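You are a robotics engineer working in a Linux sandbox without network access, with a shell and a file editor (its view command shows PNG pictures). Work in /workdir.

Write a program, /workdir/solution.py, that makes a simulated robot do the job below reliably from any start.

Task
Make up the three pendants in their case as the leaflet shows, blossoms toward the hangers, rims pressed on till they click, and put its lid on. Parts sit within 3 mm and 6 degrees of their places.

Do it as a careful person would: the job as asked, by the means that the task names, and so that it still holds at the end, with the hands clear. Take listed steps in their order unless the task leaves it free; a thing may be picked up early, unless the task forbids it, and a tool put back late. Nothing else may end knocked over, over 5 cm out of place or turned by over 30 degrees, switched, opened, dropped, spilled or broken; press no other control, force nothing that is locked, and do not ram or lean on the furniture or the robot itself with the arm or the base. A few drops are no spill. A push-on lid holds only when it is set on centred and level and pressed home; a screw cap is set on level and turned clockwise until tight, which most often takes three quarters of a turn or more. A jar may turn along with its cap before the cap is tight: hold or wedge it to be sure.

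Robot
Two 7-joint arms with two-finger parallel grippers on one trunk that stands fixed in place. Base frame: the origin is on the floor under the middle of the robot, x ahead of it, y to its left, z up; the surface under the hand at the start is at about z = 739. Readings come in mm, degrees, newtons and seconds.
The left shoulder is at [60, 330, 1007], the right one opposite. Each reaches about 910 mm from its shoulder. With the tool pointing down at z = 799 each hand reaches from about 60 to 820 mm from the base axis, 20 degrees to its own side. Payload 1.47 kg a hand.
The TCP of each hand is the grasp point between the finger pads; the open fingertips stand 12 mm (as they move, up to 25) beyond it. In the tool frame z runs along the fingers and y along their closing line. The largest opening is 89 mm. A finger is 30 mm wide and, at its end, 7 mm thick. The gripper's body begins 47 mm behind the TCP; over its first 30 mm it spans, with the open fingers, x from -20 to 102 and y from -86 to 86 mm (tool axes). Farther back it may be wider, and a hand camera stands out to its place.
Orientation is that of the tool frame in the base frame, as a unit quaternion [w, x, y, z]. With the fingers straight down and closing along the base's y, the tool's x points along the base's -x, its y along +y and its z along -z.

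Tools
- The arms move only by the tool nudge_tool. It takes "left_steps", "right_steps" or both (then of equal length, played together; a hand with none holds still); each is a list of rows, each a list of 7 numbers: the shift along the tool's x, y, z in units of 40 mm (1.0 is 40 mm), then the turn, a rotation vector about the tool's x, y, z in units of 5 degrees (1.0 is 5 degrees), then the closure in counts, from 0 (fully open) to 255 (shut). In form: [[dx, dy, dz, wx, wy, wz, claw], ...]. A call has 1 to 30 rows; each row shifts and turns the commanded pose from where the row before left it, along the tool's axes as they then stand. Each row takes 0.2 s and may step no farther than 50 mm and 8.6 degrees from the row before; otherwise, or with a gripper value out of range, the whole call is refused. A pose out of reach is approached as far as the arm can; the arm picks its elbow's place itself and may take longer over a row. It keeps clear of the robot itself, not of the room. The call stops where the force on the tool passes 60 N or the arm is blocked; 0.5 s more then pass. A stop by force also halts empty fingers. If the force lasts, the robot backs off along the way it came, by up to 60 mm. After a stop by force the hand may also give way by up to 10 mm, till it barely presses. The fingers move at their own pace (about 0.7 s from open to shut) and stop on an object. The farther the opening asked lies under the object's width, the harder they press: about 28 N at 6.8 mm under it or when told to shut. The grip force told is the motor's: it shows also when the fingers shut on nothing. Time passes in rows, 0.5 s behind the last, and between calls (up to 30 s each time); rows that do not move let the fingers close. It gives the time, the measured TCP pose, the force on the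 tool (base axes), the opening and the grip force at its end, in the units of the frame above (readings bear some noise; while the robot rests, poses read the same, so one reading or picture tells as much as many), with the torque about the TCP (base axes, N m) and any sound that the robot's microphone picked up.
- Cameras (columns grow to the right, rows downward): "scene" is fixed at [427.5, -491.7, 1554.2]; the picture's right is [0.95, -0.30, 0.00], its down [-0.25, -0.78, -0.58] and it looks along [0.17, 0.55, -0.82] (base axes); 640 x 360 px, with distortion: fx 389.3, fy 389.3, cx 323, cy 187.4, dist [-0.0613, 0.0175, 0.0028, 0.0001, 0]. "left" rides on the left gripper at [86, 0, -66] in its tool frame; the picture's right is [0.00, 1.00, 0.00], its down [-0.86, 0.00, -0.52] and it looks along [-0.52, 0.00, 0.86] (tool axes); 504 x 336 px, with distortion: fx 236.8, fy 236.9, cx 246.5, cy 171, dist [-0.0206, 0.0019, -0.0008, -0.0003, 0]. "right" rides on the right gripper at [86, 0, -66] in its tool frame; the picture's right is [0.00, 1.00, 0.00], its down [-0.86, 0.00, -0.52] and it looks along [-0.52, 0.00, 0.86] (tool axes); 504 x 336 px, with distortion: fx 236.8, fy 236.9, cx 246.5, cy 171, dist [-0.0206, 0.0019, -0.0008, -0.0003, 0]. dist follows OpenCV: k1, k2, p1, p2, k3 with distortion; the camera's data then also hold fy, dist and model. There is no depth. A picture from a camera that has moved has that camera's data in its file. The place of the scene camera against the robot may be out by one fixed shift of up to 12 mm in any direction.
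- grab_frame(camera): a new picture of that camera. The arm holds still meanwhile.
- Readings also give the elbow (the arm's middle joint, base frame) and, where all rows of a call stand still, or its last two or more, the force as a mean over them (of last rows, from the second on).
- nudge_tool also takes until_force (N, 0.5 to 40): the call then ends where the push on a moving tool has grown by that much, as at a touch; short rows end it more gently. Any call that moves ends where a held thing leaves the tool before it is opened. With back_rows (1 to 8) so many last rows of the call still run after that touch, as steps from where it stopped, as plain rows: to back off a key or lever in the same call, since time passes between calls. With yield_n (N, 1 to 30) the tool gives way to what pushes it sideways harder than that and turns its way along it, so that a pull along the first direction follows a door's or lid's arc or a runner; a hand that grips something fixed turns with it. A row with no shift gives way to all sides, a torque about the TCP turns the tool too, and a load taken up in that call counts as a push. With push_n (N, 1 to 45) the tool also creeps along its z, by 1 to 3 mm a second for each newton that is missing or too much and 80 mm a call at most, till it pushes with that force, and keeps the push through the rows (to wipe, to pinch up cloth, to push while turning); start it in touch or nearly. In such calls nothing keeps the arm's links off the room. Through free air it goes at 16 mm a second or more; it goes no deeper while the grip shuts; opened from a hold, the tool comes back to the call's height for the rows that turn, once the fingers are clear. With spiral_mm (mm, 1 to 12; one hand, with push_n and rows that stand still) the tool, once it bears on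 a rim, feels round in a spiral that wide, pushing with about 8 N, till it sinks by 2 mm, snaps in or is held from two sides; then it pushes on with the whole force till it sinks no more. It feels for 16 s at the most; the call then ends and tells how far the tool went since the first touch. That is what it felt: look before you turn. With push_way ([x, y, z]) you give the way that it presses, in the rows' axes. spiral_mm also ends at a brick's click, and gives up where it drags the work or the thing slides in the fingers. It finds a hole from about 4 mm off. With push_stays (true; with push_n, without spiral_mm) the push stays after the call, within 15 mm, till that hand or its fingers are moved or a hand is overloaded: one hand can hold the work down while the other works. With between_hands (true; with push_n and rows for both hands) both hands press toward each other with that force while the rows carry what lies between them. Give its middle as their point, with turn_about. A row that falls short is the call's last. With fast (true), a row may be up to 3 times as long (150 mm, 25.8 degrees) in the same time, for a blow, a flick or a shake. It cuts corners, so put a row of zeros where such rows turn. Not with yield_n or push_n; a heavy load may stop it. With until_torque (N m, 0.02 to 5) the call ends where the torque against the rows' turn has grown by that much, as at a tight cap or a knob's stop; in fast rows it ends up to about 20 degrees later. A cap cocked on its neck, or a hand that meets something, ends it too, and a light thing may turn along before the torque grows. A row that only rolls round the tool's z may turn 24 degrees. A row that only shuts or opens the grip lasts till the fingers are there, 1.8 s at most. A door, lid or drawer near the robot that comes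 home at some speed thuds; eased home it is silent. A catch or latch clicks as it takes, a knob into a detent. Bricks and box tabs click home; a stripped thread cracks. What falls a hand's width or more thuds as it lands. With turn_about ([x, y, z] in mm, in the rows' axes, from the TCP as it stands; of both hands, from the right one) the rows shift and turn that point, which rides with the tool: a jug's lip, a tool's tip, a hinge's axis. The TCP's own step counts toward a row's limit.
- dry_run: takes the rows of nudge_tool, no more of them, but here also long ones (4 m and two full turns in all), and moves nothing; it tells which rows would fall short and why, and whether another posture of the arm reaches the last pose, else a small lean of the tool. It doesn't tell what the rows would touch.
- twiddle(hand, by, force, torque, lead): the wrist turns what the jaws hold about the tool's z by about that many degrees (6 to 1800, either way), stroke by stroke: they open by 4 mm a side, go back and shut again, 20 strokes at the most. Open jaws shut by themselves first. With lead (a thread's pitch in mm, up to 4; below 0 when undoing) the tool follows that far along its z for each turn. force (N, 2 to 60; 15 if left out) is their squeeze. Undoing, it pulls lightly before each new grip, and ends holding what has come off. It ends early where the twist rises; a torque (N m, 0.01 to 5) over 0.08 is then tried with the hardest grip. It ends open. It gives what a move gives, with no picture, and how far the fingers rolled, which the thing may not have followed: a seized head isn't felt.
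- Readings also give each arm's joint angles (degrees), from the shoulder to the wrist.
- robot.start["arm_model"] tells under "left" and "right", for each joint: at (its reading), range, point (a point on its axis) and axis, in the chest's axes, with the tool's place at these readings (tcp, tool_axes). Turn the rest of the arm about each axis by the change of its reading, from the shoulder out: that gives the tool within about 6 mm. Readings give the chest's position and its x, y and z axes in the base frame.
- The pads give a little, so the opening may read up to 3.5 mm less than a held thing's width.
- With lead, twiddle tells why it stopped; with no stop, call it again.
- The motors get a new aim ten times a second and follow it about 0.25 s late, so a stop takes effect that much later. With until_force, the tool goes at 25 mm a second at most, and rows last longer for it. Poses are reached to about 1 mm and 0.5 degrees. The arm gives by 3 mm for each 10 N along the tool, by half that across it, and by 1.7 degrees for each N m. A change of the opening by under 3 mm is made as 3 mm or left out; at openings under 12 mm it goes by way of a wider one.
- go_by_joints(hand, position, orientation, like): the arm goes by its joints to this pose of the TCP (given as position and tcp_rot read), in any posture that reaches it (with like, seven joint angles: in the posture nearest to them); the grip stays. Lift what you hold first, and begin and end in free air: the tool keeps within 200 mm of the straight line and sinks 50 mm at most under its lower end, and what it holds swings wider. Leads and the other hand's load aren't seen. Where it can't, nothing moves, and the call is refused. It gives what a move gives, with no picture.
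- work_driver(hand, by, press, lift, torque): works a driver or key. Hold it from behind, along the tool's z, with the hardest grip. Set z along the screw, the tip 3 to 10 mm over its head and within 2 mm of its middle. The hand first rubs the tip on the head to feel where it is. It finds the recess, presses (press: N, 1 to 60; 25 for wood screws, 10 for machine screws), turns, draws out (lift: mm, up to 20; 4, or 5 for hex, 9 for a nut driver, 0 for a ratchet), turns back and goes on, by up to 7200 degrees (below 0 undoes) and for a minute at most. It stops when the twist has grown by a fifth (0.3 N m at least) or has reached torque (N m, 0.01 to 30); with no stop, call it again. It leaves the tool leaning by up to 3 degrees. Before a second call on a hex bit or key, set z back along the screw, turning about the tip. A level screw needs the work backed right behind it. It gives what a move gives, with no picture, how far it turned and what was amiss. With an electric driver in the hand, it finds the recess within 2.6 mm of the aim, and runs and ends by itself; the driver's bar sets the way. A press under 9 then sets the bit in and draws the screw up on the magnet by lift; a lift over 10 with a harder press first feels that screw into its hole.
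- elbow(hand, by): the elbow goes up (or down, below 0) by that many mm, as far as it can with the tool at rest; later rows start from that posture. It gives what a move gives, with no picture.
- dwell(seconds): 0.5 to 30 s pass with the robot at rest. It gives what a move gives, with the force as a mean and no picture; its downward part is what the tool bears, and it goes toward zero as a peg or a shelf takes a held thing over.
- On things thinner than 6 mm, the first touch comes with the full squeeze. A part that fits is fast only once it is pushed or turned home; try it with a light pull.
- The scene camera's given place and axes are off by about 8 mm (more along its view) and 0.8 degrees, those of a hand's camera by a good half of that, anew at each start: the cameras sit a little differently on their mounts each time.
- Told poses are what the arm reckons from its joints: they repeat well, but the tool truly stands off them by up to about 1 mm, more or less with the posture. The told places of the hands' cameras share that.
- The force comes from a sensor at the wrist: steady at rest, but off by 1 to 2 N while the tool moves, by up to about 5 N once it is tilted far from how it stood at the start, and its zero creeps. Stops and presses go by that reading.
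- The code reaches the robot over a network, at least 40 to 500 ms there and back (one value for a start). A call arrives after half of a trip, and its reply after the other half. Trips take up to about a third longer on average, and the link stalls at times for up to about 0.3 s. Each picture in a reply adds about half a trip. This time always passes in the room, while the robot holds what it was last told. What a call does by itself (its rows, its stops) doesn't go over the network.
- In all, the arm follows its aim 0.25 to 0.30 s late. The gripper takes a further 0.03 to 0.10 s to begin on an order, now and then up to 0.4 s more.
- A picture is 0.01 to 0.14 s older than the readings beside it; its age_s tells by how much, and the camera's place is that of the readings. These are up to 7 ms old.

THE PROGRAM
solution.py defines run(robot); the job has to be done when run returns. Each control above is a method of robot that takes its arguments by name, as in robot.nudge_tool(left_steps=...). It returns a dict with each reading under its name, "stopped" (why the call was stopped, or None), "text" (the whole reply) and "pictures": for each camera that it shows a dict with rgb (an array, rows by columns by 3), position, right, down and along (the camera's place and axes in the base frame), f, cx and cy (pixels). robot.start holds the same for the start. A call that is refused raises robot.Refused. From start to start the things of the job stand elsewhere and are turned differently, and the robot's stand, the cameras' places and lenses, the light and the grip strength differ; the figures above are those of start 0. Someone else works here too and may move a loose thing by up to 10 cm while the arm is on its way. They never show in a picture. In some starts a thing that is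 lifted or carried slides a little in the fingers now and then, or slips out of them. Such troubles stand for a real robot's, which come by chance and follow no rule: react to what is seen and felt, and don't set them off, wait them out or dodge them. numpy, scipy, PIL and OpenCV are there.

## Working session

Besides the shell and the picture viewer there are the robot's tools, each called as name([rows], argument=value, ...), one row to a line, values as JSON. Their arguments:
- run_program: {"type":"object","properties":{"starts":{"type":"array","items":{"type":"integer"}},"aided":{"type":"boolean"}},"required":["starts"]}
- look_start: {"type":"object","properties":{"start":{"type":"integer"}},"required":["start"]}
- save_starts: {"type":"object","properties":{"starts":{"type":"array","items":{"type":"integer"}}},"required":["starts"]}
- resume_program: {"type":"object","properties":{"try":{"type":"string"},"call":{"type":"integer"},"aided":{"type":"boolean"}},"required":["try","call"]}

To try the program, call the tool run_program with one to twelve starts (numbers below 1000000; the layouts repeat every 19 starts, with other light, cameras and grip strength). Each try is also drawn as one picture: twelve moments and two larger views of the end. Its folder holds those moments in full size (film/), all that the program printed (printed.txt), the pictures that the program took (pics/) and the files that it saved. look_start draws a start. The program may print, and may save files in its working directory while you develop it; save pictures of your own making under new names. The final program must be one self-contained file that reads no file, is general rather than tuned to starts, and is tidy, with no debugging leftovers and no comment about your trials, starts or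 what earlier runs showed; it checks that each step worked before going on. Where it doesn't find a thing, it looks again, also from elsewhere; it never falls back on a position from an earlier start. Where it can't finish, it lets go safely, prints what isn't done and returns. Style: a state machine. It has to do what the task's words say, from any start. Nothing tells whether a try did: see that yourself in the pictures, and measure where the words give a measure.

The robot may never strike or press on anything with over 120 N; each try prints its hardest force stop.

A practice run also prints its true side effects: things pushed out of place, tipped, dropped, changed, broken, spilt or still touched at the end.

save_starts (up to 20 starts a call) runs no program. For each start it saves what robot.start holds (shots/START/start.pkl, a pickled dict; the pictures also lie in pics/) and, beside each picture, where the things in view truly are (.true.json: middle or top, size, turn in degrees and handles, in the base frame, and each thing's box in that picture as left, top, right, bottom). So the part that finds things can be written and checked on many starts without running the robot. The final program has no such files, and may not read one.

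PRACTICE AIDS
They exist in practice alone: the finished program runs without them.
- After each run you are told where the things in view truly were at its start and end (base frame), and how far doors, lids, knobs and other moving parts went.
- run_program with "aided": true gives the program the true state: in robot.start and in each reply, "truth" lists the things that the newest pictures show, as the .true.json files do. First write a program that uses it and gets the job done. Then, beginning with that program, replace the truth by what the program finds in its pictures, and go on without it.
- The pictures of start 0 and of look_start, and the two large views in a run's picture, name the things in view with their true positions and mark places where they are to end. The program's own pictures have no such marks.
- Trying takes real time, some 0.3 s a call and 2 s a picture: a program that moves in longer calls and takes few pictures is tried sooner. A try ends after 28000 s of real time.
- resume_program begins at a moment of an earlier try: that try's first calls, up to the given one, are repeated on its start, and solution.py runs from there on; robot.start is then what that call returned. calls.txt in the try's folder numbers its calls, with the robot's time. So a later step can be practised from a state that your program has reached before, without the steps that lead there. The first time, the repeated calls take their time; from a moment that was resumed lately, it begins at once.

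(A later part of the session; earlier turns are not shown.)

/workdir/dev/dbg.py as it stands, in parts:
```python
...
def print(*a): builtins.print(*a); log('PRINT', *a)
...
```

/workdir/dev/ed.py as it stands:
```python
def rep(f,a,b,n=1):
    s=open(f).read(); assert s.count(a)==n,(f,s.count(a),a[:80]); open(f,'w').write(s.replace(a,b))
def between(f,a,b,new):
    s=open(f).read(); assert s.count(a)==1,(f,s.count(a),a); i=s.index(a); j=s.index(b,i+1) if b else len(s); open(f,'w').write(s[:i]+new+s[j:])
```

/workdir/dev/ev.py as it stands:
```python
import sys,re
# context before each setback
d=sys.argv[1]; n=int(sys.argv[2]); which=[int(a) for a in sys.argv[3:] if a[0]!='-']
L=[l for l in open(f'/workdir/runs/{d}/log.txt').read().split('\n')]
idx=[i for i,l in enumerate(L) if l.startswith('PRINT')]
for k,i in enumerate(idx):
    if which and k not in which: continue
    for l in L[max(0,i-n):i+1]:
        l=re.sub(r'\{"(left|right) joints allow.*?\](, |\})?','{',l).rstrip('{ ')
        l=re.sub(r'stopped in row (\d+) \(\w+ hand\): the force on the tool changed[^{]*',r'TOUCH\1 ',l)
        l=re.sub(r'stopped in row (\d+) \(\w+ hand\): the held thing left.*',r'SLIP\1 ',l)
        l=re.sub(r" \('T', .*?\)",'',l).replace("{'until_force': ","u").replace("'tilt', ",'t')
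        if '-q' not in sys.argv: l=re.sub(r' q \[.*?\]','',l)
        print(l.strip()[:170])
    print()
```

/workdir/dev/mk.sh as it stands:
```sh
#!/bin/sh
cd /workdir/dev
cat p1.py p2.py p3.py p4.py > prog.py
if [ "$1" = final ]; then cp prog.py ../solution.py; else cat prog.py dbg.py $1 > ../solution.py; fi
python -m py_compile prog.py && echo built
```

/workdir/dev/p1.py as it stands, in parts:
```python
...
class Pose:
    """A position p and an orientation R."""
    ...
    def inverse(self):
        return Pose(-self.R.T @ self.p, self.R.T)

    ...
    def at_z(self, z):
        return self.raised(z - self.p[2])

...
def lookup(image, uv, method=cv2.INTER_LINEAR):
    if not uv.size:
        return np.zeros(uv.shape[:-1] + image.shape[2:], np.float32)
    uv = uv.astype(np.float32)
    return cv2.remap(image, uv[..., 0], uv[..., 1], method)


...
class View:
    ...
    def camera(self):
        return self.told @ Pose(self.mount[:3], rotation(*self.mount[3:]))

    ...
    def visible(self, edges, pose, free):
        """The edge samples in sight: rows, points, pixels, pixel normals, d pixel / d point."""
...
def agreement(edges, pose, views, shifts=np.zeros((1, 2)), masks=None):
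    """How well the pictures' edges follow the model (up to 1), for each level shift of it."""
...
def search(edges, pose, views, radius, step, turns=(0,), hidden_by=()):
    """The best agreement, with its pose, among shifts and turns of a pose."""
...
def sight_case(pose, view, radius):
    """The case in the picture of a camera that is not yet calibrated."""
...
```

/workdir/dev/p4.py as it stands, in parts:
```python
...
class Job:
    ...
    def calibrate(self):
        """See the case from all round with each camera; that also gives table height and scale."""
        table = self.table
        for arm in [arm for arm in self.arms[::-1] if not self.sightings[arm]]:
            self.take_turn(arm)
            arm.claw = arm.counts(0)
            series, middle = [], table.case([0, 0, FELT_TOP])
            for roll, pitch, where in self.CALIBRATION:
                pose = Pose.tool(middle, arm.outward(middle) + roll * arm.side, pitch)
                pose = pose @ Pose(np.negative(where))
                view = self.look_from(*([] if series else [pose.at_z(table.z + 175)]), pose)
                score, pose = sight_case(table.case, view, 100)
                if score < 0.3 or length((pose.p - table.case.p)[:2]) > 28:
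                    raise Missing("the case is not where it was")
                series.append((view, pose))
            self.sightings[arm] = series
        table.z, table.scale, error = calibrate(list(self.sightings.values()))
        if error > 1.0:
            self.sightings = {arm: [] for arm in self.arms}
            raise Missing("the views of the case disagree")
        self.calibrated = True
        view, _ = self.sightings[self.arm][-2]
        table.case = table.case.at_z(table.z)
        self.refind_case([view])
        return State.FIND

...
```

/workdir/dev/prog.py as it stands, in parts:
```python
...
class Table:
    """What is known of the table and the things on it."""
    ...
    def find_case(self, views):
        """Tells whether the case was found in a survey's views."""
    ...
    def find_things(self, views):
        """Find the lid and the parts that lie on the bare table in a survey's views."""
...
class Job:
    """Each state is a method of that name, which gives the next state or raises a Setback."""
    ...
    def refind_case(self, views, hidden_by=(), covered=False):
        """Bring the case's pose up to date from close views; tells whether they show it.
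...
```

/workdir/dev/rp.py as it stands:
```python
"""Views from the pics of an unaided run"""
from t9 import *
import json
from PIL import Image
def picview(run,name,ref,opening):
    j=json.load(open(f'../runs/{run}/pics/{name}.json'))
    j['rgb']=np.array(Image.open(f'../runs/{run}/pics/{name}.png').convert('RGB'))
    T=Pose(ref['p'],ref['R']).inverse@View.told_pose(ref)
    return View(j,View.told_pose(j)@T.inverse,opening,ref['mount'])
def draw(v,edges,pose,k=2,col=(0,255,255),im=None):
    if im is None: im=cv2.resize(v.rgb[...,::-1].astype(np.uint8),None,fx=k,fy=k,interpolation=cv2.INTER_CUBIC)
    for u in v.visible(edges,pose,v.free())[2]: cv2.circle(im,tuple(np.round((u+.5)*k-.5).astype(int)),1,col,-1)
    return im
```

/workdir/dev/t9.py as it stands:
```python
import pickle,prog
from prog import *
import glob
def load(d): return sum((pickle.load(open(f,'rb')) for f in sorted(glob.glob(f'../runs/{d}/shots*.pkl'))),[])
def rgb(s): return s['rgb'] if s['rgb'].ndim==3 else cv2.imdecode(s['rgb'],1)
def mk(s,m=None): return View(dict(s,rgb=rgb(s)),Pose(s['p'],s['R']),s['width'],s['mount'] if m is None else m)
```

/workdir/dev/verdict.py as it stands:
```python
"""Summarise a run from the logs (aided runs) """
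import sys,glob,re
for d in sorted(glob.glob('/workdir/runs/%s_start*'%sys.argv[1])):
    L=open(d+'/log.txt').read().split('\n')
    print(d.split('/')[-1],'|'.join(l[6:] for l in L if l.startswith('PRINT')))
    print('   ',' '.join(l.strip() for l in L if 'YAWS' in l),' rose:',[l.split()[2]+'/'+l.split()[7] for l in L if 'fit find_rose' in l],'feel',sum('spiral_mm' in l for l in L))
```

```bash
cd /workdir/dev; cat > mem1.py <<'E'
from rp import *
import resource,time
def rss(t): print(t, resource.getrusage(resource.RUSAGE_SELF).ru_maxrss//1024,'MB', round(time.process_time(),1))
rss('base')
S=load('030_start207'); rss('loaded')
sv=[mk(s) for s in S if s['tag']=='survey'][:12]
T=Table(739.); T.find_case(sv); rss('find_case'); print(T.case.p)
cv=[mk(s) for s in S if s['tag']=='calibrate']
for v in cv: sight_case(T.case,v,100)
rss('calib')
s=S[-1]; T.z=s['z']; T.scale=s['scale']; T.case=T.case.at_z(T.z); T.find_things(sv); rss('find things')
j=Job.__new__(Job); j.table=T; T.case=Pose(*s['case']); V=[mk(x) for x in S[-2:]]
print(j.refind_case(V,[],True),T.case.p); rss('refind')
E
python3 mem1.py
python3 - <<'E'
from ed import *
between('p1.py','def agreement(','def search(','''def agreement(edges, pose, views, shifts=np.zeros((1, 2)), masks=None):
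    """How well the pictures' edges follow the model (up to 1), for each level shift of it."""
    total, count = np.zeros(len(shifts)), 0.1 * len(edges)
    for view, free in zip(views, masks or [view.free() for view in views]):
        _, points, uv, across, slope = view.visible(edges, pose, free)
        camera, (x, y) = view.camera, across.T
        nearness = 1 / camera.inverse(points)[:, 2]
        for batch in np.array_split(np.arange(len(shifts)), len(shifts) // 400 + 1):
            farther = 1 + np.outer(shifts[batch] @ camera.R[:2, 2], nearness)
            moves = np.tensordot(shifts[batch], slope[:, :2], (1, 1)) / np.maximum(farther, 0.2)[..., None]
            found = lookup(view.edges, uv + moves)
            total[batch] += found[..., 0] @ (x * x - y * y) + found[..., 1] @ (2 * x * y)
        count += len(uv)
    return total / count


''')
E
grep -n -A22 "^def agreement" p1.py; ./mk.sh; python3 mem1.py
```

```text
base 92 MB 0.6
loaded 113 MB 0.6
find_case 203 MB 5.0
[568.24634244  -3.9252991  739.        ]
calib 458 MB 37.5
find things 573 MB 46.3
True [566.84460064  -1.73584252 741.20234479]
refind 1526 MB 48.4
471:def agreement(edges, pose, views, shifts=np.zeros((1, 2)), masks=None):
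472-    """How well the pictures' edges follow the model (up to 1), for each level shift of it."""
473-    total, count = np.zeros(len(shifts)), 0.1 * len(edges)
474-    for view, free in zip(views, masks or [view.free() for view in views]):
475-        _, points, uv, across, slope = view.visible(edges, pose, free)
476-        camera, (x, y) = view.camera, across.T
477-        nearness = 1 / camera.inverse(points)[:, 2]
478-        for batch in np.array_split(np.arange(len(shifts)), len(shifts) // 400 + 1):
479-            farther = 1 + np.outer(shifts[batch] @ camera.R[:2, 2], nearness)
480-            moves = np.tensordot(shifts[batch], slope[:, :2], (1, 1)) / np.maximum(farther, 0.2)[..., None]
481-            found = lookup(view.edges, uv + moves)
482-            total[batch] += found[..., 0] @ (x * x - y * y) + found[..., 1] @ (2 * x * y)
483-        count += len(uv)
484-    return total / count
485-
486-
487-def search(edges, pose, views, radius, step, turns=(0,), hidden_by=()):
488-    """The best agreement, with its pose, among shifts and turns of a pose."""
489-    line = np.arange(-radius, radius + step / 2, step)
490-    shifts, masks = grid(line, line).reshape(-1, 2), [view.free(hidden_by) for view in views]
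491-    scores = np.array([agreement(edges, pose.turned(t), views, shifts, masks) for t in turns])
492-    i, j = np.unravel_index(scores.argmax(), scores.shape)
493-    return scores[i, j], pose.turned(turns[i]).moved(at_height(shifts[j], 0))
built
base 92 MB 0.5
loaded 113 MB 0.5
find_case 199 MB 3.6
[568.24634244  -3.9252991  739.        ]
calib 382 MB 15.4
find things 573 MB 23.7
True [566.84460064  -1.73584252 741.20234479]
refind 573 MB 24.7
```

```bash
cd /workdir/dev; python3 - <<'E'
from ed import *
rep('p4.py','''        view, _ = self.sightings[self.arm][-2]
''','''        view, _ = self.sightings[self.arm][-2]
        self.sightings.clear()
''')
E
./mk.sh; grep -n "" ../runs/030_start209/log.txt | awk -F: '/== look lid/{f=1} f' | cut -c1-230 | head -75
```

```text
built
705:== look lid
706:    272 714.6 nu l 8  [691.0, 23.2, 842.6] F [0.0, 0.1, -0.2]  w 66.0 q [5, 51, 32, 72, -30, 55, 17]  
707:    shot 83
708:    fit look 0.53 [710.28, 14.36, 738.43] yaw 95.9 tilt 0.0 moved [-0.04, 0.07, 0.3] -0.0
709:    ERR look lid ([0.3, 1.4], -0.6, -0.1, 'tilt', 0.0, 0)
710:== pick lid
711:    274 717.9 nu l 5  [711.2, 14.0, 815.7] F [-0.1, 0.2, 0.0]  w 26.0 q [9, 58, 30, 63, -31, 56, 16]  
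712:    275 724.4 nu l 26 {'until_force': 4.0} [711.3, 13.8, 792.8] F [-0.4, 0.4, 0.7] ('T', [-0.06, -0.04, -0.01]) w 26.0 q [9, 60, 30, 63, -31, 54, 16] stopped in row 26 (left hand): the force on the tool changed by as much as w
713:    276 726.1 nu l 3  [711.1, 13.9, 795.9] F [0.0, 0.7, -0.4]  w 26.0 q [9, 60, 30, 63, -31, 54, 16]  
714:    277 728.0 nu l 2  [711.1, 13.9, 795.7] F [-0.1, 0.9, 0.1]  w 16.8 q [9, 60, 30, 63, -31, 54, 16]  
715:    278 730.1 nu l 5  [711.5, 14.1, 815.6] F [-0.1, 0.3, -2.0]  w 16.8 q [9, 58, 30, 63, -30, 56, 15]  
716:    shot 84
717:    fit refind_held 0.59 [710.39, 14.31, 758.37] yaw 95.9 tilt 0.1 moved [-0.2, -0.06, 0.04] -0.1
718:    fit refind_held 0.58 [710.34, 14.27, 758.31] yaw 95.9 tilt 0.1 moved [0.45, 0.6, 1.48] -0.1
719:    fit refind_held 0.45 [709.51, 18.97, 756.39] yaw 96.2 tilt 1.2 moved [0.32, 1.1, 1.07] 0.2
720:    fit refind_held 0.39 [710.16, 12.09, 753.9] yaw 96.2 tilt 1.1 moved [0.26, 0.51, 0.07] 0.2
721:    fit refind_held 0.39 [709.99, 11.0, 752.62] yaw 96.1 tilt 0.9 moved [0.09, 0.13, 0.3] 0.1
722:    fit refind_held 0.4 [703.94, 9.6, 751.28] yaw 96.0 tilt 0.3 moved [-0.35, 0.13, 0.45] 0.1
723:    ERR held lid excess 0.0 ([0.4, 1.3], 0.4, -0.1, 'tilt', 0.1, 0) [-10.91, 0.14, 56.2]
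724:== aim lid
725:    280 734.9 nu l 11  [514.6, 55.0, 847.7] F [-0.2, 0.7, -1.9]  w 16.8 q [-10, 20, 42, 122, -24, 35, 20]  
726:    shot 85
727:    fit refind_held 0.63 [514.11, 55.55, 790.84] yaw 91.6 tilt 0.3 moved [0.26, 0.2, 0.38] -0.1
728:    fit refind_held 0.63 [514.07, 55.5, 790.78] yaw 91.6 tilt 0.3 moved [0.22, 0.86, 1.82] -0.1
729:    fit refind_held 0.46 [513.95, 53.55, 787.49] yaw 91.6 tilt 1.2 moved [0.11, -0.39, 0.03] -0.0
730:    fit refind_held 0.42 [513.74, 53.15, 786.18] yaw 91.8 tilt 1.3 moved [0.6, 0.61, 0.21] 0.1
731:    fit refind_held 0.42 [513.59, 52.27, 784.77] yaw 91.8 tilt 1.4 moved [0.45, 0.43, 0.31] 0.1
732:    fit refind_held 0.4 [507.38, 51.33, 783.73] yaw 91.7 tilt 0.1 moved [-0.17, 0.88, 0.77] 0.1
733:    fit refind_case 0.52 [588.51, 14.72, 738.7] yaw -88.6 tilt 0.0 moved [0.08, 0.12, 0.13] 0.1
734:    fit refind_case 0.52 [588.51, 14.72, 738.7] yaw -88.6 tilt 0.0 moved [0.08, 0.12, 0.13] 0.1
735:    fit refind_case 0.52 [588.51, 14.72, 738.7] yaw -88.6 tilt 0.0 moved [0.08, 0.12, 0.13] 0.1
736:    ERR held lid excess 0.0 ([-0.0, 0.5], 0.8, -0.4, 'tilt', 0.3, 0) [-10.7, -0.17, 55.85]
737:    goal [588.51, 14.72, 753.69] tool [589.28, 14.26, 810.55]
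738:== insert lid
739:    282 739.7 nu l 11  [589.2, 14.2, 820.0] F [-0.4, 0.2, -1.7]  w 16.8 q [1, 37, 34, 101, -31, 41, 22]  
740:    283 742.6 nu l 14 {'until_force': 4.0} [589.3, 14.2, 814.0] F [1.2, 0.1, -2.2] ('T', [-0.14, -0.01, 0.05]) w 16.8 q [2, 37, 34, 101, -31, 40, 23] stopped in row 9 (left hand): the force on the tool changed by as much as wa
741:    284 745.0 nu l 9 {'until_force': 8} [589.0, 14.2, 813.0] F [2.1, -1.4, -2.6] ('T', [-0.12, -0.13, 0.12]) w 16.8 q [2, 37, 34, 101, -31, 40, 22] stopped in row 6 (left hand): the force on the tool changed by as much as was 
742:PRINT insert: the lid did not go down
743:== recover lid
744:    285 747.0 nu l 4  [588.4, 14.2, 837.1] F [0.0, 0.0, -2.1]  w 16.8 q [1, 35, 35, 101, -29, 43, 21]  
745:== set_down lid
746:    286 750.0 nu l 9  [710.7, 13.5, 814.7] F [-0.3, 0.7, -1.9]  w 16.8 q [10, 58, 28, 63, -29, 56, 15]  
747:    287 751.8 nu l 3  [710.8, 14.3, 806.9] F [0.1, 0.3, -2.2]  w 16.8 q [10, 58, 28, 63, -29, 55, 15]  
748:    288 755.8 nu l 16 {'until_force': 4.0} [710.5, 13.6, 797.3] F [-0.2, -0.1, -1.3] ('T', [-0.07, -0.03, -0.01]) w 16.8 q [10, 59, 28, 64, -29, 54, 15] stopped in row 14 (left hand): the force on the tool changed by as much a
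749:    289 757.5 nu l 2  [711.0, 13.6, 797.6] F [0.1, 0.3, -0.1]  w 25.2 q [10, 59, 28, 64, -29, 54, 15]  
750:    290 759.5 nu l 4  [710.8, 13.6, 821.4] F [-0.2, 0.4, -0.3]  w 25.2 q [10, 57, 28, 63, -28, 56, 15]  
751:== choose lid
752:== align lid
753:    291 762.7 nu l 8  [554.0, 34.4, 820.2] F [0.2, 0.3, -0.2]  w 66.0 q [2, 35, 34, 101, -24, 52, 15]  
754:    292 764.5 nu l 3  [571.3, 61.7, 820.1] F [-0.1, 0.4, -0.6]  w 66.0 q [-2, 36, 35, 100, -25, 52, 13]  
755:    shot 86
756:    294 767.4 nu l 4  [537.8, 6.6, 820.0] F [0.0, 0.2, 0.1]  w 66.0 q [4, 36, 35, 100, -25, 52, 19]  
757:    shot 87
758:    fit refind_case 0.59 [586.8, 15.19, 738.49] yaw -89.2 tilt 0.0 moved [-1.7, 0.47, -0.08] -0.6
759:    fit refind_case 0.59 [586.8, 15.19, 738.49] yaw -89.2 tilt 0.0 moved [0.3, 0.47, -0.08] 0.4
760:    fit refind_case 0.59 [586.8, 15.19, 738.49] yaw -89.2 tilt 0.0 moved [-0.1, 0.47, -0.08] -0.6
761:    fit find_rose 0.55 [580.86, 16.58, 763.41] yaw -90.2 tilt 0.0 moved [0.43, 0.07, 0.49] -1.0
762:    YAWS [-1, -1, 0, 0, -1, 0]
763:== choose lid
764:    plan lid left roll 2 grip 60 tilt 10 h 30.5 cost 1.2 turn 180 spot None 
765:== look lid
766:    296 771.8 nu l 8  [690.8, 23.3, 843.0] F [0.2, 0.3, -0.3]  w 66.0 q [8, 50, 28, 72, -26, 55, 15]  
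767:    shot 88
768:    fit look 0.53 [708.31, 14.64, 738.54] yaw 95.4 tilt 0.0 moved [-0.03, -0.06, -0.03] -0.2
769:    ERR look lid ([0.3, 0.6], -0.5, 0.4, 'tilt', 0.0, 0)
770:== pick lid
771:    298 775.2 nu l 5  [709.6, 13.9, 815.6] F [0.1, 0.5, 0.1]  w 26.0 q [10, 57, 27, 64, -27, 55, 14]  
772:    299 781.8 nu l 26 {'until_force': 4.0} [709.5, 14.1, 792.9] F [-0.3, 0.7, 0.3] ('T', [-0.1, -0.02, 0.0]) w 26.0 q [11, 59, 26, 64, -28, 53, 14] stopped in row 26 (left hand): the force on the tool changed by as much as was
773:    300 783.5 nu l 3  [709.4, 14.2, 795.8] F [0.0, 0.4, -0.2]  w 26.0 q [11, 58, 26, 64, -28, 53, 14]  
774:    301 785.3 nu l 2  [709.3, 14.1, 795.5] F [0.1, -0.1, -0.1]  w 16.8 q [11, 58, 26, 64, -28, 53, 14]  
775:    302 787.5 nu l 5  [709.3, 14.6, 815.5] F [-0.2, 0.6, -1.9]  w 16.8 q [11, 56, 26, 64, -27, 55, 14]  
776:    shot 89
777:    fit refind_held 0.59 [708.1, 15.04, 758.6] yaw 95.3 tilt 0.1 moved [-0.28, -0.32, 0.05] -0.1
778:    fit refind_held 0.59 [708.04, 14.98, 758.53] yaw 95.3 tilt 0.2 moved [0.35, 1.03, 1.49] -0.1
779:    fit refind_held 0.47 [707.63, 14.48, 756.64] yaw 95.6 tilt 1.0 moved [-0.05, 1.22, 1.09] 0.2
```

```bash
cd /workdir/dev; python3 verdict.py 030 | cut -c1-420; grep -n "TRUE" ../runs/030_start210/log.txt | cut -c1-200;  grep -n "TRUE" ../runs/030_start204/log.txt | cut -c1-200; python3 ev.py 030_start207 14 | cut -c1-220 | head -40
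```

```text
030_start203 
      rose: [] feel 0
030_start204 
    YAWS [0, 0, 2, 1, 1, 2] YAWS [0, 0, 0, 1, 0, 0]  rose: ['0.57/-93.6', '0.58/-93.8'] feel 1
030_start206 
      rose: [] feel 0
030_start207 pick: the fingers did not close on the round rim|The pendants are made up and the lid is on.
    YAWS [-1, 0, -1, -1, 0, 0] YAWS [-1, 0, -1, -1, 0, 0] YAWS [-1, 0, 0, -1, -1, 0] YAWS [-1, 0, 0, -1, -1, 0]  rose: ['0.55/-81.3', '0.54/-81.4', '0.58/-81.7'] feel 0
030_start208 
      rose: [] feel 0
030_start209 insert: the lid did not go down|The pendants are made up and the lid is on.
    YAWS [0, 0, 0, 1, 0, 0] YAWS [0, 0, 0, 1, -1, 0] YAWS [-1, -1, 0, 0, -1, 0] YAWS [-1, -1, 0, 0, -1, 0]  rose: ['0.53/-89.0', '0.56/-89.8', '0.55/-90.2'] feel 1
030_start210 check: the square glass does not seem to sit in its place|The pendants are made up and the lid is on.
    YAWS [0, -1, -1, 1, -1, -1] YAWS [0, 3, 0, 1, 0, 0] YAWS [0, 3, 0, 2, 0, 0]  rose: ['0.55/-89.5', '0.58/-84.4', '0.55/-88.0'] feel 0
030_start211 insert: something slipped out of the right hand|aim: something slipped out of the right hand|aim: something slipped out of the right hand|The pendants are made up and the lid is on.
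    YAWS [0, 0, 0, -2, -1, 0] YAWS [-1, -1, 0, -2, -1, 0] YAWS [-1, -1, 0, -2, -1, 0]  rose: ['0.56/-87.8', '0.57/-88.7'] feel 0
030_start212 calibrate: the case is not where it was
    YAWS [0, 0, 1, 1, 0, 0] YAWS [0, 2, 1, 1, 2, 1]  rose: ['0.52/-87.4', '0.53/-85.2', '0.54/-85.3'] feel 0
030_start213 The pendants are made up and the lid is on.
    YAWS [-1, 0, 1, 0, 0, 2] YAWS [-1, -1, -1, 0, -1, -1] YAWS [-1, -1, -1, 0, -1, -1]  rose: ['0.57/-93.0', '0.55/-95.1', '0.55/-93.6'] feel 0
030_start214 The pendants are made up and the lid is on.
    YAWS [0, 0, 0, -1, 0, 0] YAWS [0, -1, -1, -1, -1, -1] YAWS [0, -1, 0, -1, -1, -1]  rose: ['0.54/-90.8', '0.56/-91.6'] feel 0
030_start215 
      rose: [] feel 0
205:    TRUE seat-minus-thing oval setting ([0.0, 0.0], -0.6, 0.0, 'tilt', 0.0, 0) [770.0, 778.0] case [603.0, -6.0, 761.0] -88.0
262:    TRUE seat-minus-thing round setting ([-0.6, 0.0], -0.6, 0.0, 'tilt', 0.0, 0) [770.0, 778.0] case [603.0, -6.0, 761.0] -88.0
339:    TRUE seat-minus-thing square setting ([-0.2, 1.0], -0.6, 0.0, 'tilt', 0.0, 0) [770.0, 778.0] case [603.0, -6.0, 761.0] -88.0
394:    TRUE seat-minus-thing oval glass ([-1.2, 0.8], -0.0, 0.0, 'tilt', 0.0, 0) [773.0, 785.0] case [603.0, -6.0, 761.0] -88.0
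449:    TRUE seat-minus-thing round glass ([-0.8, -0.2], -0.0, 0.0, 'tilt', 0.0, 0) [773.0, 785.0] case [603.0, -6.0, 761.0] -88.0
615:    TRUE seat-minus-thing square glass ([0.8, -0.3], -0.0, 1.0, 'tilt', 0.0, 0) [773.0, 785.0] case [605.0, -9.0, 761.0] -87.0
678:    TRUE seat-minus-thing oval rim ([-0.2, 0.8], -0.1, -1.0, 'tilt', 0.0, 0) [774.0, 784.0] case [606.0, -8.0, 761.0] -88.0
753:    TRUE seat-minus-thing round rim ([-0.8, 1.8], -0.1, 0.0, 'tilt', 0.0, 0) [774.0, 784.0] case [606.0, -8.0, 761.0] -88.0
818:    TRUE seat-minus-thing square rim ([-0.4, -0.2], -0.1, 0.0, 'tilt', 0.0, 0) [774.0, 784.0] case [606.0, -9.0, 761.0] -88.0
900:    TRUE seat-minus-thing lid ([0.0, 0.0], -0.7, 0.0, 'tilt', 0.0, 0) [764.0, 811.0] case [606.0, -9.0, 761.0] -88.0
205:    TRUE seat-minus-thing oval setting ([-0.9, 0.6], -0.0, 0.0, 'tilt', 0.0, 0) [760.0, 769.0] case [592.0, -27.0, 751.0] -94.0
259:    TRUE seat-minus-thing round setting ([-0.8, -0.0], -0.0, 0.0, 'tilt', 0.0, 0) [760.0, 769.0] case [592.0, -27.0, 751.0] -94.0
313:    TRUE seat-minus-thing square setting ([-0.6, -0.6], -0.0, 0.0, 'tilt', 0.0, 0) [760.0, 769.0] case [592.0, -27.0, 751.0] -94.0
371:    TRUE seat-minus-thing oval glass ([-1.1, 0.0], -0.4, 1.0, 'tilt', 0.0, 0) [764.0, 776.0] case [592.0, -27.0, 751.0] -94.0
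449:    TRUE seat-minus-thing round glass ([0.1, 0.4], -0.4, 0.0, 'tilt', 0.0, 0) [764.0, 776.0] case [592.0, -27.0, 751.0] -94.0
505:    TRUE seat-minus-thing square glass ([-0.8, -0.2], -0.4, -2.0, 'tilt', 0.0, 0) [764.0, 776.0] case [593.0, -25.0, 751.0] -94.0
564:    TRUE seat-minus-thing oval rim ([0.9, 0.0], -0.4, 0.0, 'tilt', 0.0, 0) [765.0, 775.0] case [593.0, -25.0, 751.0] -94.0
632:    TRUE seat-minus-thing round rim ([0.1, -0.6], -0.4, -0.0, 'tilt', 0.0, 0) [765.0, 775.0] case [593.0, -25.0, 751.0] -94.0
690:    TRUE seat-minus-thing square rim ([0.2, -1.2], -0.4, -1.0, 'tilt', 0.0, 0) [765.0, 775.0] case [593.0, -25.0, 751.0] -94.0
== choose round rim
plan round rim right roll 0 grip 180 tilt 0 h 3.2 cost 0.0 turn 120 spot None
== look round rim
217 494.2 nu r 11  [577.1, -328.7, 815.7] F [-0.3, -0.1, 0.1]  w 66.3
shot 69
ident [612.0, -329.0, 742.0] so25 sr28 ss21 go 8 gr12 gs 7 ro33 rr58 rs27
fit look 0.49 [612.63, -329.46, 742.1] yaw -0.0 tilt 0.0 moved [0.05, 0.05, 0.19] -0.0
ERR look round rim ([0.6, 0.5], 1.1, -0.0, t0.0, 0)
== pick round rim
219 497.1 nu r 6  [612.1, -329.5, 776.9] F [-0.3, -0.4, 0.1]  w 53.0
220 501.3 nu r 17 u4.0} [612.4, -329.3, 763.2] F [-0.3, 0.0, 0.3] w 53.0 TOUCH16
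221 502.8 nu r 3  [612.1, -329.3, 767.4] F [0.0, -0.2, -0.2]  w 53.0
222 504.6 nu r 2  [612.2, -329.3, 767.4] F [-0.2, -0.4, -0.3]  w 0.0
223 506.3 nu r 2  [612.2, -329.3, 767.4] F [-0.2, -0.3, 0.1]  w 53.8
PRINT pick: the fingers did not close on the round rim

306 693.4 nu r 4  [560.1, -39.4, 857.9] F [-0.4, 0.4, 0.0]  w 65.9
shot 92
fit refind_case 0.46 [566.84, -1.74, 741.2] yaw -81.1 tilt 0.0 moved [-0.0, -0.05, -0.0] 0.0
fit refind_case 0.46 [566.84, -1.74, 741.2] yaw -81.1 tilt 0.0 moved [-0.0, -0.05, -0.0] 0.0
fit refind_case 0.46 [566.84, -1.74, 741.2] yaw -81.1 tilt 0.0 moved [-0.0, -0.05, -0.0] 0.0
fit check 0.72 [566.7, -1.68, 757.09] yaw 98.9 tilt 0.3 moved [-0.15, 0.06, 0.51] -0.0
ERR check lid ([-0.2, 0.3], 0.1, -0.1, t0.3, 0)
REL [0.1, 0.1, 0.5] -0.0 tilt 0.3
TRUE seat-minus-thing lid ([0.0, 0.0], -0.6, 0.0, t0.0, 0) [757.0, 804.0] case [567.0, -2.0, 754.0] -81.0
== choose lid
== finish lid
308 697.7 nu r 4  [560.3, -39.3, 931.2] F [-0.4, 0.3, 0.2]  w 66.3
309 699.8 go r 0  [329.3, -469.9, 980.4] F [-0.3, -0.1, -0.1]  w 65.9
YAWS [-1, 0, 0, -1, -1, 0]
PRINT The pendants are made up and the lid is on.
```

```bash
cd /workdir/dev; grep -n "HUNT" ../runs/030_start207/log.txt; sed -n 450,520p ../runs/030_start210/log.txt | grep -v "fit refind_held\|ident" | cut -c1-200; echo; sed -n 455,505p ../runs/030_start204/log.txt | grep -v "fit refind_held\|ident" | cut -c1-200 | tail -28
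```

```text
586:    HUNT round rim h 0.0 in case [278.3, -69.9, -0.0] from last 83.2 done False
== choose round glass
    plan square glass right roll 103 grip -90 tilt 0 h 3.2 cost 1.0 turn 0 spot None 
== look square glass
    182 399.1 nu l 5  [597.5, -54.0, 937.4] F [0.0, -0.4, -0.3]  w 66.5 q [35, 41, 1, 63, -1, 76, 83]  
    183 401.9 go l 0  [329.3, 470.2, 987.3] F [0.0, -0.3, -0.2]  w 66.5 q [-27, -34, 0, 144, 0, 70, 1]  
    184 408.7 nu r 29  [517.8, 8.9, 821.0] F [0.5, -0.1, -0.1]  w 66.5 q [18, 31, 22, 102, -15, 50, -97]  
    shot 58
    fit look 0.68 [492.23, 28.47, 747.85] yaw 52.8 tilt 0.0 moved [-0.04, 0.04, 0.17] 0.0
    ERR look square glass ([1.2, -1.5], -0.2, -1.2, 'tilt', 0.0, 0)
== pick square glass
    186 411.2 nu r 5  [491.8, 28.8, 786.0] F [0.3, -0.2, -0.4]  w 41.6 q [21, 33, 21, 106, -17, 44, -92]  
    187 416.0 nu r 20 {'until_force': 4.0} [491.7, 28.7, 770.1] F [0.3, -0.3, 0.3] ('T', [0.02, 0.08, -0.01]) w 41.6 q [21, 35, 21, 106, -18, 43, -91] stopped in row 19 (right hand): the force on the 
    188 417.5 nu r 3  [492.0, 28.9, 774.0] F [0.3, -0.1, -0.1]  w 41.6 q [21, 34, 21, 106, -18, 43, -92]  
    189 419.0 nu r 2  [492.1, 28.9, 774.0] F [0.4, -0.2, -0.1]  w 32.9 q [21, 34, 21, 106, -18, 43, -92]  
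    190 420.9 nu r 5  [492.0, 28.5, 793.7] F [0.3, -0.2, -0.5]  w 32.9 q [20, 32, 22, 106, -16, 45, -92]  
    shot 59
    ERR held square glass excess 0.0 ([0.4, -2.3], -0.5, -0.2, 'tilt', 0.1, 0) [-0.68, -0.38, 26.17]
== aim square glass
    192 427.5 nu r 25  [552.7, -77.1, 827.0] F [0.5, -0.1, -0.7]  w 32.9 q [30, 26, -4, 107, 2, 48, 24]  
    shot 60
    fit refind_case 0.62 [603.91, -9.76, 747.95] yaw -88.8 tilt 0.0 moved [1.37, -1.98, 0.19] -0.6
    fit refind_case 0.61 [603.9, -9.76, 747.94] yaw -88.8 tilt 0.0 moved [0.37, 0.02, 0.18] 0.4
    fit refind_case 0.62 [603.92, -9.76, 747.95] yaw -88.8 tilt 0.0 moved [-0.22, -0.38, 0.2] -0.6
    fit aim 0.58 [599.83, -77.89, 769.39] yaw -88.8 tilt 0.0 moved [0.3, 0.04, 0.0] 0.0
    ERR held square glass excess 0.0 ([-0.3, -2.6], -0.2, -0.8, 'tilt', 0.2, 0) [-0.9, 0.52, 26.16]
    goal [599.83, -77.89, 772.94] tool [600.79, -77.35, 799.1]
== insert square glass
    194 432.1 nu r 9  [600.5, -77.9, 806.7] F [0.4, -0.2, -0.4]  w 32.9 q [28, 35, -4, 96, 3, 50, 21]  
    195 435.0 nu r 12 {'until_force': 4.0} [600.8, -77.3, 800.1] F [0.4, -0.2, 0.2] ('T', [0.03, 0.08, -0.01]) w 32.9 q [28, 36, -4, 96, 3, 49, 21] stopped in row 10 (right hand): the force on the too
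    196 436.9 nu r 9 {'until_force': 8} [600.6, -77.3, 800.1] F [0.4, 0.0, 0.4] ('T', [0.0, 0.1, -0.01]) w 32.9 q [28, 35, -4, 96, 3, 49, 21] stopped in row 5 (right hand): the force on the tool chang
    197 438.4 nu r 2  [600.3, -77.4, 800.1] F [0.5, -0.1, -0.1]  w 40.9 q [28, 36, -4, 96, 3, 49, 21]  
    198 440.1 nu r 4  [600.0, -77.6, 823.9] F [0.5, -0.2, -0.3]  w 40.9 q [28, 33, -4, 95, 3, 52, 22]  
== check square glass
    199 441.8 nu r 4  [564.8, -46.1, 829.0] F [0.7, -0.3, -0.4]  w 66.1 q [32, 30, -3, 100, 2, 51, 26]  
    shot 61
    201 444.1 nu r 4  [566.2, -110.8, 829.0] F [0.5, -0.1, -0.3]  w 66.1 q [27, 25, -4, 107, 3, 48, 20]  
    shot 62
    fit refind_case 0.58 [603.77, -9.42, 747.71] yaw -88.8 tilt 0.0 moved [-0.14, 0.34, -0.04] -0.0
    fit refind_case 0.62 [600.35, -9.47, 747.73] yaw -88.8 tilt 0.0 moved [-0.56, 0.28, -0.03] -0.0
    fit refind_case 0.62 [600.35, -9.47, 747.73] yaw -88.8 tilt 0.0 moved [-0.36, 0.28, -0.03] -0.0
    fit check 0.59 [601.19, -77.95, 775.54] yaw -88.7 tilt 1.9 moved [1.1, 0.35, 2.83] 0.1
PRINT check: the square glass does not seem to sit in its place
== recover square glass
    203 446.6 nu r 2  [566.2, -110.6, 829.0] F [0.4, -0.1, -0.3]  w 73.8 q [27, 25, -4, 107, 3, 48, 20]  
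    204 448.3 nu r 4  [566.1, -110.3, 853.2] F [0.5, -0.3, -0.4]  w 73.8 q [27, 23, -4, 106, 2, 51, 20]  
== choose square glass
== hunt square glass
    205 452.4 nu r 15  [594.1, -60.6, 839.8] F [0.4, 0.0, -0.5]  w 66.1 q [46, 35, -19, 92, -1, 57, 102]  
    shot 63
    207 456.3 nu r 12  [581.8, -72.5, 840.1] F [0.4, 0.2, -0.5]  w 66.1 q [37, 25, -9, 109, -8, 38, 52]  
    shot 64
    209 461.2 nu r 17  [593.0, -94.7, 839.9] F [0.3, -0.3, -0.5]  w 66.1 q [6, 26, 17, 109, 2, 38, -48]  
    shot 65
    211 465.1 nu r 12  [609.9, -93.8, 839.3] F [0.3, -0.1, -0.6]  w 66.1 q [-2, 37, 27, 92, -5, 57, -98]  
    shot 66
    fit refind_case 0.69 [604.0, -9.22, 747.79] yaw -88.9 tilt 0.0 moved [0.23, 0.2, 0.04] -0.1
    fit refind_case 0.69 [604.0, -9.22, 747.79] yaw -88.9 tilt 0.0 moved [0.23, 0.2, 0.04] -0.1
    fit refind_case 0.69 [604.0, -9.22, 747.79] yaw -88.9 tilt 0.0 moved [0.23, 0.2, 0.04] -0.1

== aim square glass
    191 407.0 nu l 19  [535.5, -93.8, 818.5] F [-0.1, -0.3, -0.4]  w 33.6 q [29, 43, 18, 82, -15, 57, 47]  
    shot 60
    fit refind_case 0.68 [592.44, -26.69, 737.18] yaw -93.9 tilt 0.0 moved [0.42, 0.23, -0.23] 0.1
    fit refind_case 0.68 [592.44, -26.69, 737.18] yaw -93.9 tilt 0.0 moved [0.42, 0.23, -0.23] 0.1
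    fit refind_case 0.68 [592.44, -26.69, 737.18] yaw -93.9 tilt 0.0 moved [0.42, 0.23, -0.23] 0.1
    fit aim 0.52 [581.45, -96.05, 759.16] yaw -92.8 tilt 0.0 moved [-0.31, -0.15, -0.0] 1.1
    ERR held square glass excess -0.1 ([-1.9, -0.3], -2.0, -0.0, 'tilt', 0.3, 0) [-1.44, 0.65, 28.53]
    goal [581.45, -96.05, 762.8] tool [582.88, -95.43, 791.34]
== insert square glass
    193 410.1 nu l 9  [582.8, -95.1, 799.1] F [-0.1, -0.4, -0.4]  w 33.6 q [29, 52, 16, 68, -15, 61, 44]  
    194 412.6 nu l 12 {'until_force': 4.0} [583.1, -95.6, 795.4] F [0.0, -0.3, 0.7] ('T', [0.05, -0.06, 0.0]) w 33.6 q [29, 53, 16, 68, -15, 60, 44] stopped in row 9 (left hand): the force on the tool
    195 414.5 nu l 9 {'until_force': 8} [582.8, -94.8, 794.6] F [-0.6, -0.4, 0.3] ('T', [0.05, -0.03, 0.0]) w 33.6 q [29, 53, 16, 69, -15, 60, 44] stopped in row 6 (left hand): the force on the tool c
    196 432.1 nu l 6 {'push_n': 10, 'spiral_mm': 2.5} [582.5, -94.3, 791.8] F [-5.2, 3.4, 10.5] ('T', [0.14, 0.16, -0.1]) w 33.6 q [30, 53, 15, 68, -14, 60, 44]  {'the left tool went since the first t
    197 433.9 nu l 2  [582.6, -93.9, 791.9] F [-0.3, -0.2, -0.3]  w 41.6 q [30, 53, 15, 68, -14, 60, 44]  
    198 435.4 nu l 4  [582.5, -94.0, 808.3] F [0.1, 0.0, -0.2]  w 41.6 q [30, 52, 15, 67, -14, 63, 43]  
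== check square glass
    199 437.0 nu l 4  [548.4, -61.0, 818.6] F [0.0, -0.4, -0.1]  w 66.6 q [26, 40, 17, 86, -12, 55, 43]  
    shot 61
    201 439.0 nu l 4  [545.2, -125.1, 818.8] F [-0.1, -0.3, -0.2]  w 66.6 q [33, 49, 16, 71, -14, 62, 47]  
    shot 62
    fit refind_case 0.63 [592.92, -24.63, 737.11] yaw -93.9 tilt 0.0 moved [0.47, 2.06, -0.3] -0.0
    fit refind_case 0.63 [592.92, -24.63, 737.11] yaw -93.9 tilt 0.0 moved [-0.52, 0.06, -0.3] -0.0
    fit refind_case 0.63 [592.92, -24.63, 737.11] yaw -93.9 tilt 0.0 moved [0.47, 0.46, -0.3] -0.0
    fit check 0.61 [582.72, -93.78, 763.55] yaw -91.9 tilt 2.1 moved [-0.21, 0.07, 0.83] 0.0
    ERR check square glass ([-0.1, 0.1], -0.4, 0.1, 'tilt', 2.1, 0)
    REL [-0.1, 0.5, 0.8] 2.0 tilt 2.1
    TRUE seat-minus-thing square glass ([-0.8, -0.2], -0.4, -2.0, 'tilt', 0.0, 0) [764.0, 776.0] case [593.0, -25.0, 751.0] -94.0
```

```bash
cd /workdir/dev; python3 - <<'E'
from rp import *
S=load('030_start210')
for i,s in enumerate(S):
    c=[t for t in s['truth'] if t['name']=='pendant case']
    if 50<i<70: print(i,s['tag'],s['thing'],s['hand'],c[0]['centre'],c[0]['yaw'])
E
sed -n 415,449p ../runs/030_start210/log.txt | grep -v "fit refind_held\|ident" | cut -c1-200; cat ../runs/030_start210/printed.txt
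```

```text
51 check oval glass left [603.0, -6.0, 761.0] -88.0
52 check oval glass left [603.0, -6.0, 761.0] -88.0
53 look round glass left [603.0, -6.0, 761.0] -88.0
54 pick round glass left [603.0, -6.0, 761.0] -88.0
55 aim round glass left [603.0, -6.0, 761.0] -88.0
56 check round glass left [603.0, -6.0, 761.0] -88.0
57 check round glass left [603.0, -6.0, 761.0] -88.0
58 look square glass right [603.0, -6.0, 761.0] -88.0
59 pick square glass right [603.0, -6.0, 761.0] -88.0
60 aim square glass right [603.0, -6.0, 761.0] -88.0
61 check square glass right [603.0, -6.0, 761.0] -88.0
62 check square glass right [603.0, -6.0, 761.0] -88.0
63 hunt square glass right [603.0, -6.0, 761.0] -88.0
64 hunt square glass right [603.0, -6.0, 761.0] -88.0
65 hunt square glass right [603.0, -6.0, 761.0] -88.0
66 hunt square glass right [603.0, -6.0, 761.0] -88.0
67 look square glass right [603.0, -6.0, 761.0] -88.0
68 hunt square glass right [605.0, -9.0, 761.0] -87.0
69 hunt square glass right [605.0, -9.0, 761.0] -87.0
    ERR held round glass excess -0.0 ([-0.2, -0.5], -0.9, -0.5, 'tilt', 0.0, 0) [0.12, 0.13, 28.8]
== aim round glass
    171 380.5 nu l 29  [565.4, -41.9, 829.0] F [0.0, -0.2, -0.5]  w 36.4 q [35, 38, 2, 86, -1, 56, 84]  
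    shot 55
    fit refind_case 0.58 [602.73, -7.53, 747.87] yaw -88.2 tilt 0.0 moved [-0.21, 0.07, 0.11] 0.1
    fit refind_case 0.58 [602.73, -7.53, 747.87] yaw -88.2 tilt 0.0 moved [-0.21, 0.07, 0.11] 0.1
    fit refind_case 0.58 [602.73, -7.53, 747.87] yaw -88.2 tilt 0.0 moved [-0.21, 0.07, 0.11] 0.1
    fit aim 0.46 [597.56, -7.49, 769.33] yaw -88.5 tilt 0.0 moved [0.63, 0.22, 0.02] -0.3
    ERR held round glass excess -0.0 ([-0.5, -1.0], 0.4, -0.6, 'tilt', 0.2, 0) [-0.08, 0.03, 28.56]
    goal [597.56, -7.49, 772.86] tool [597.42, -7.39, 801.42]
== insert round glass
    173 384.3 nu l 9  [597.6, -7.6, 808.8] F [0.2, -0.1, -0.3]  w 36.4 q [32, 42, 1, 84, -1, 54, 80]  
    174 387.3 nu l 12 {'until_force': 4.0} [598.4, -8.0, 803.2] F [0.0, -0.2, 0.4] ('T', [0.03, 0.0, 0.0]) w 36.4 q [32, 42, 1, 84, -1, 54, 80] stopped in row 10 (left hand): the force on the tool cha
    175 389.1 nu l 9 {'until_force': 8} [597.5, -7.4, 803.3] F [-0.2, 0.0, 0.5] ('T', [0.05, 0.02, 0.0]) w 36.4 q [32, 42, 1, 84, -1, 54, 80] stopped in row 5 (left hand): the force on the tool change
    176 390.6 nu l 2  [597.5, -7.4, 803.2] F [0.0, -0.3, -0.1]  w 44.4 q [32, 42, 1, 84, -1, 54, 80]  
    177 392.3 nu l 4  [597.2, -7.4, 826.8] F [0.1, -0.3, 0.0]  w 44.4 q [32, 40, 1, 83, -1, 56, 79]  
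== check round glass
    178 394.0 nu l 4  [550.7, -9.9, 828.8] F [0.1, -0.5, 0.1]  w 66.5 q [34, 33, 1, 95, -1, 52, 82]  
    shot 56
    180 396.3 nu l 4  [597.5, -54.5, 829.3] F [0.1, -0.3, 0.0]  w 66.5 q [35, 46, 1, 73, -1, 61, 83]  
    shot 57
    fit refind_case 0.63 [602.53, -7.78, 747.59] yaw -88.2 tilt 0.0 moved [-0.2, -0.25, -0.16] -0.0
    fit refind_case 0.63 [602.53, -7.78, 747.59] yaw -88.2 tilt 0.0 moved [-0.2, -0.25, -0.16] -0.0
    fit refind_case 0.63 [602.53, -7.78, 747.59] yaw -88.2 tilt 0.0 moved [-0.2, -0.25, -0.16] -0.0
    fit check 0.57 [597.03, -8.14, 773.01] yaw -88.1 tilt 2.6 moved [-0.4, -0.19, 0.43] 0.1
    ERR check round glass ([-0.8, -1.9], 0.0, -0.1, 'tilt', 2.6, 0)
    REL [0.2, 0.3, 0.4] 0.1 tilt 2.6
    TRUE seat-minus-thing round glass ([-0.8, -0.2], -0.0, 0.0, 'tilt', 0.0, 0) [773.0, 785.0] case [603.0, -6.0, 761.0] -88.0
check: the square glass does not seem to sit in its place
The pendants are made up and the lid is on.
```

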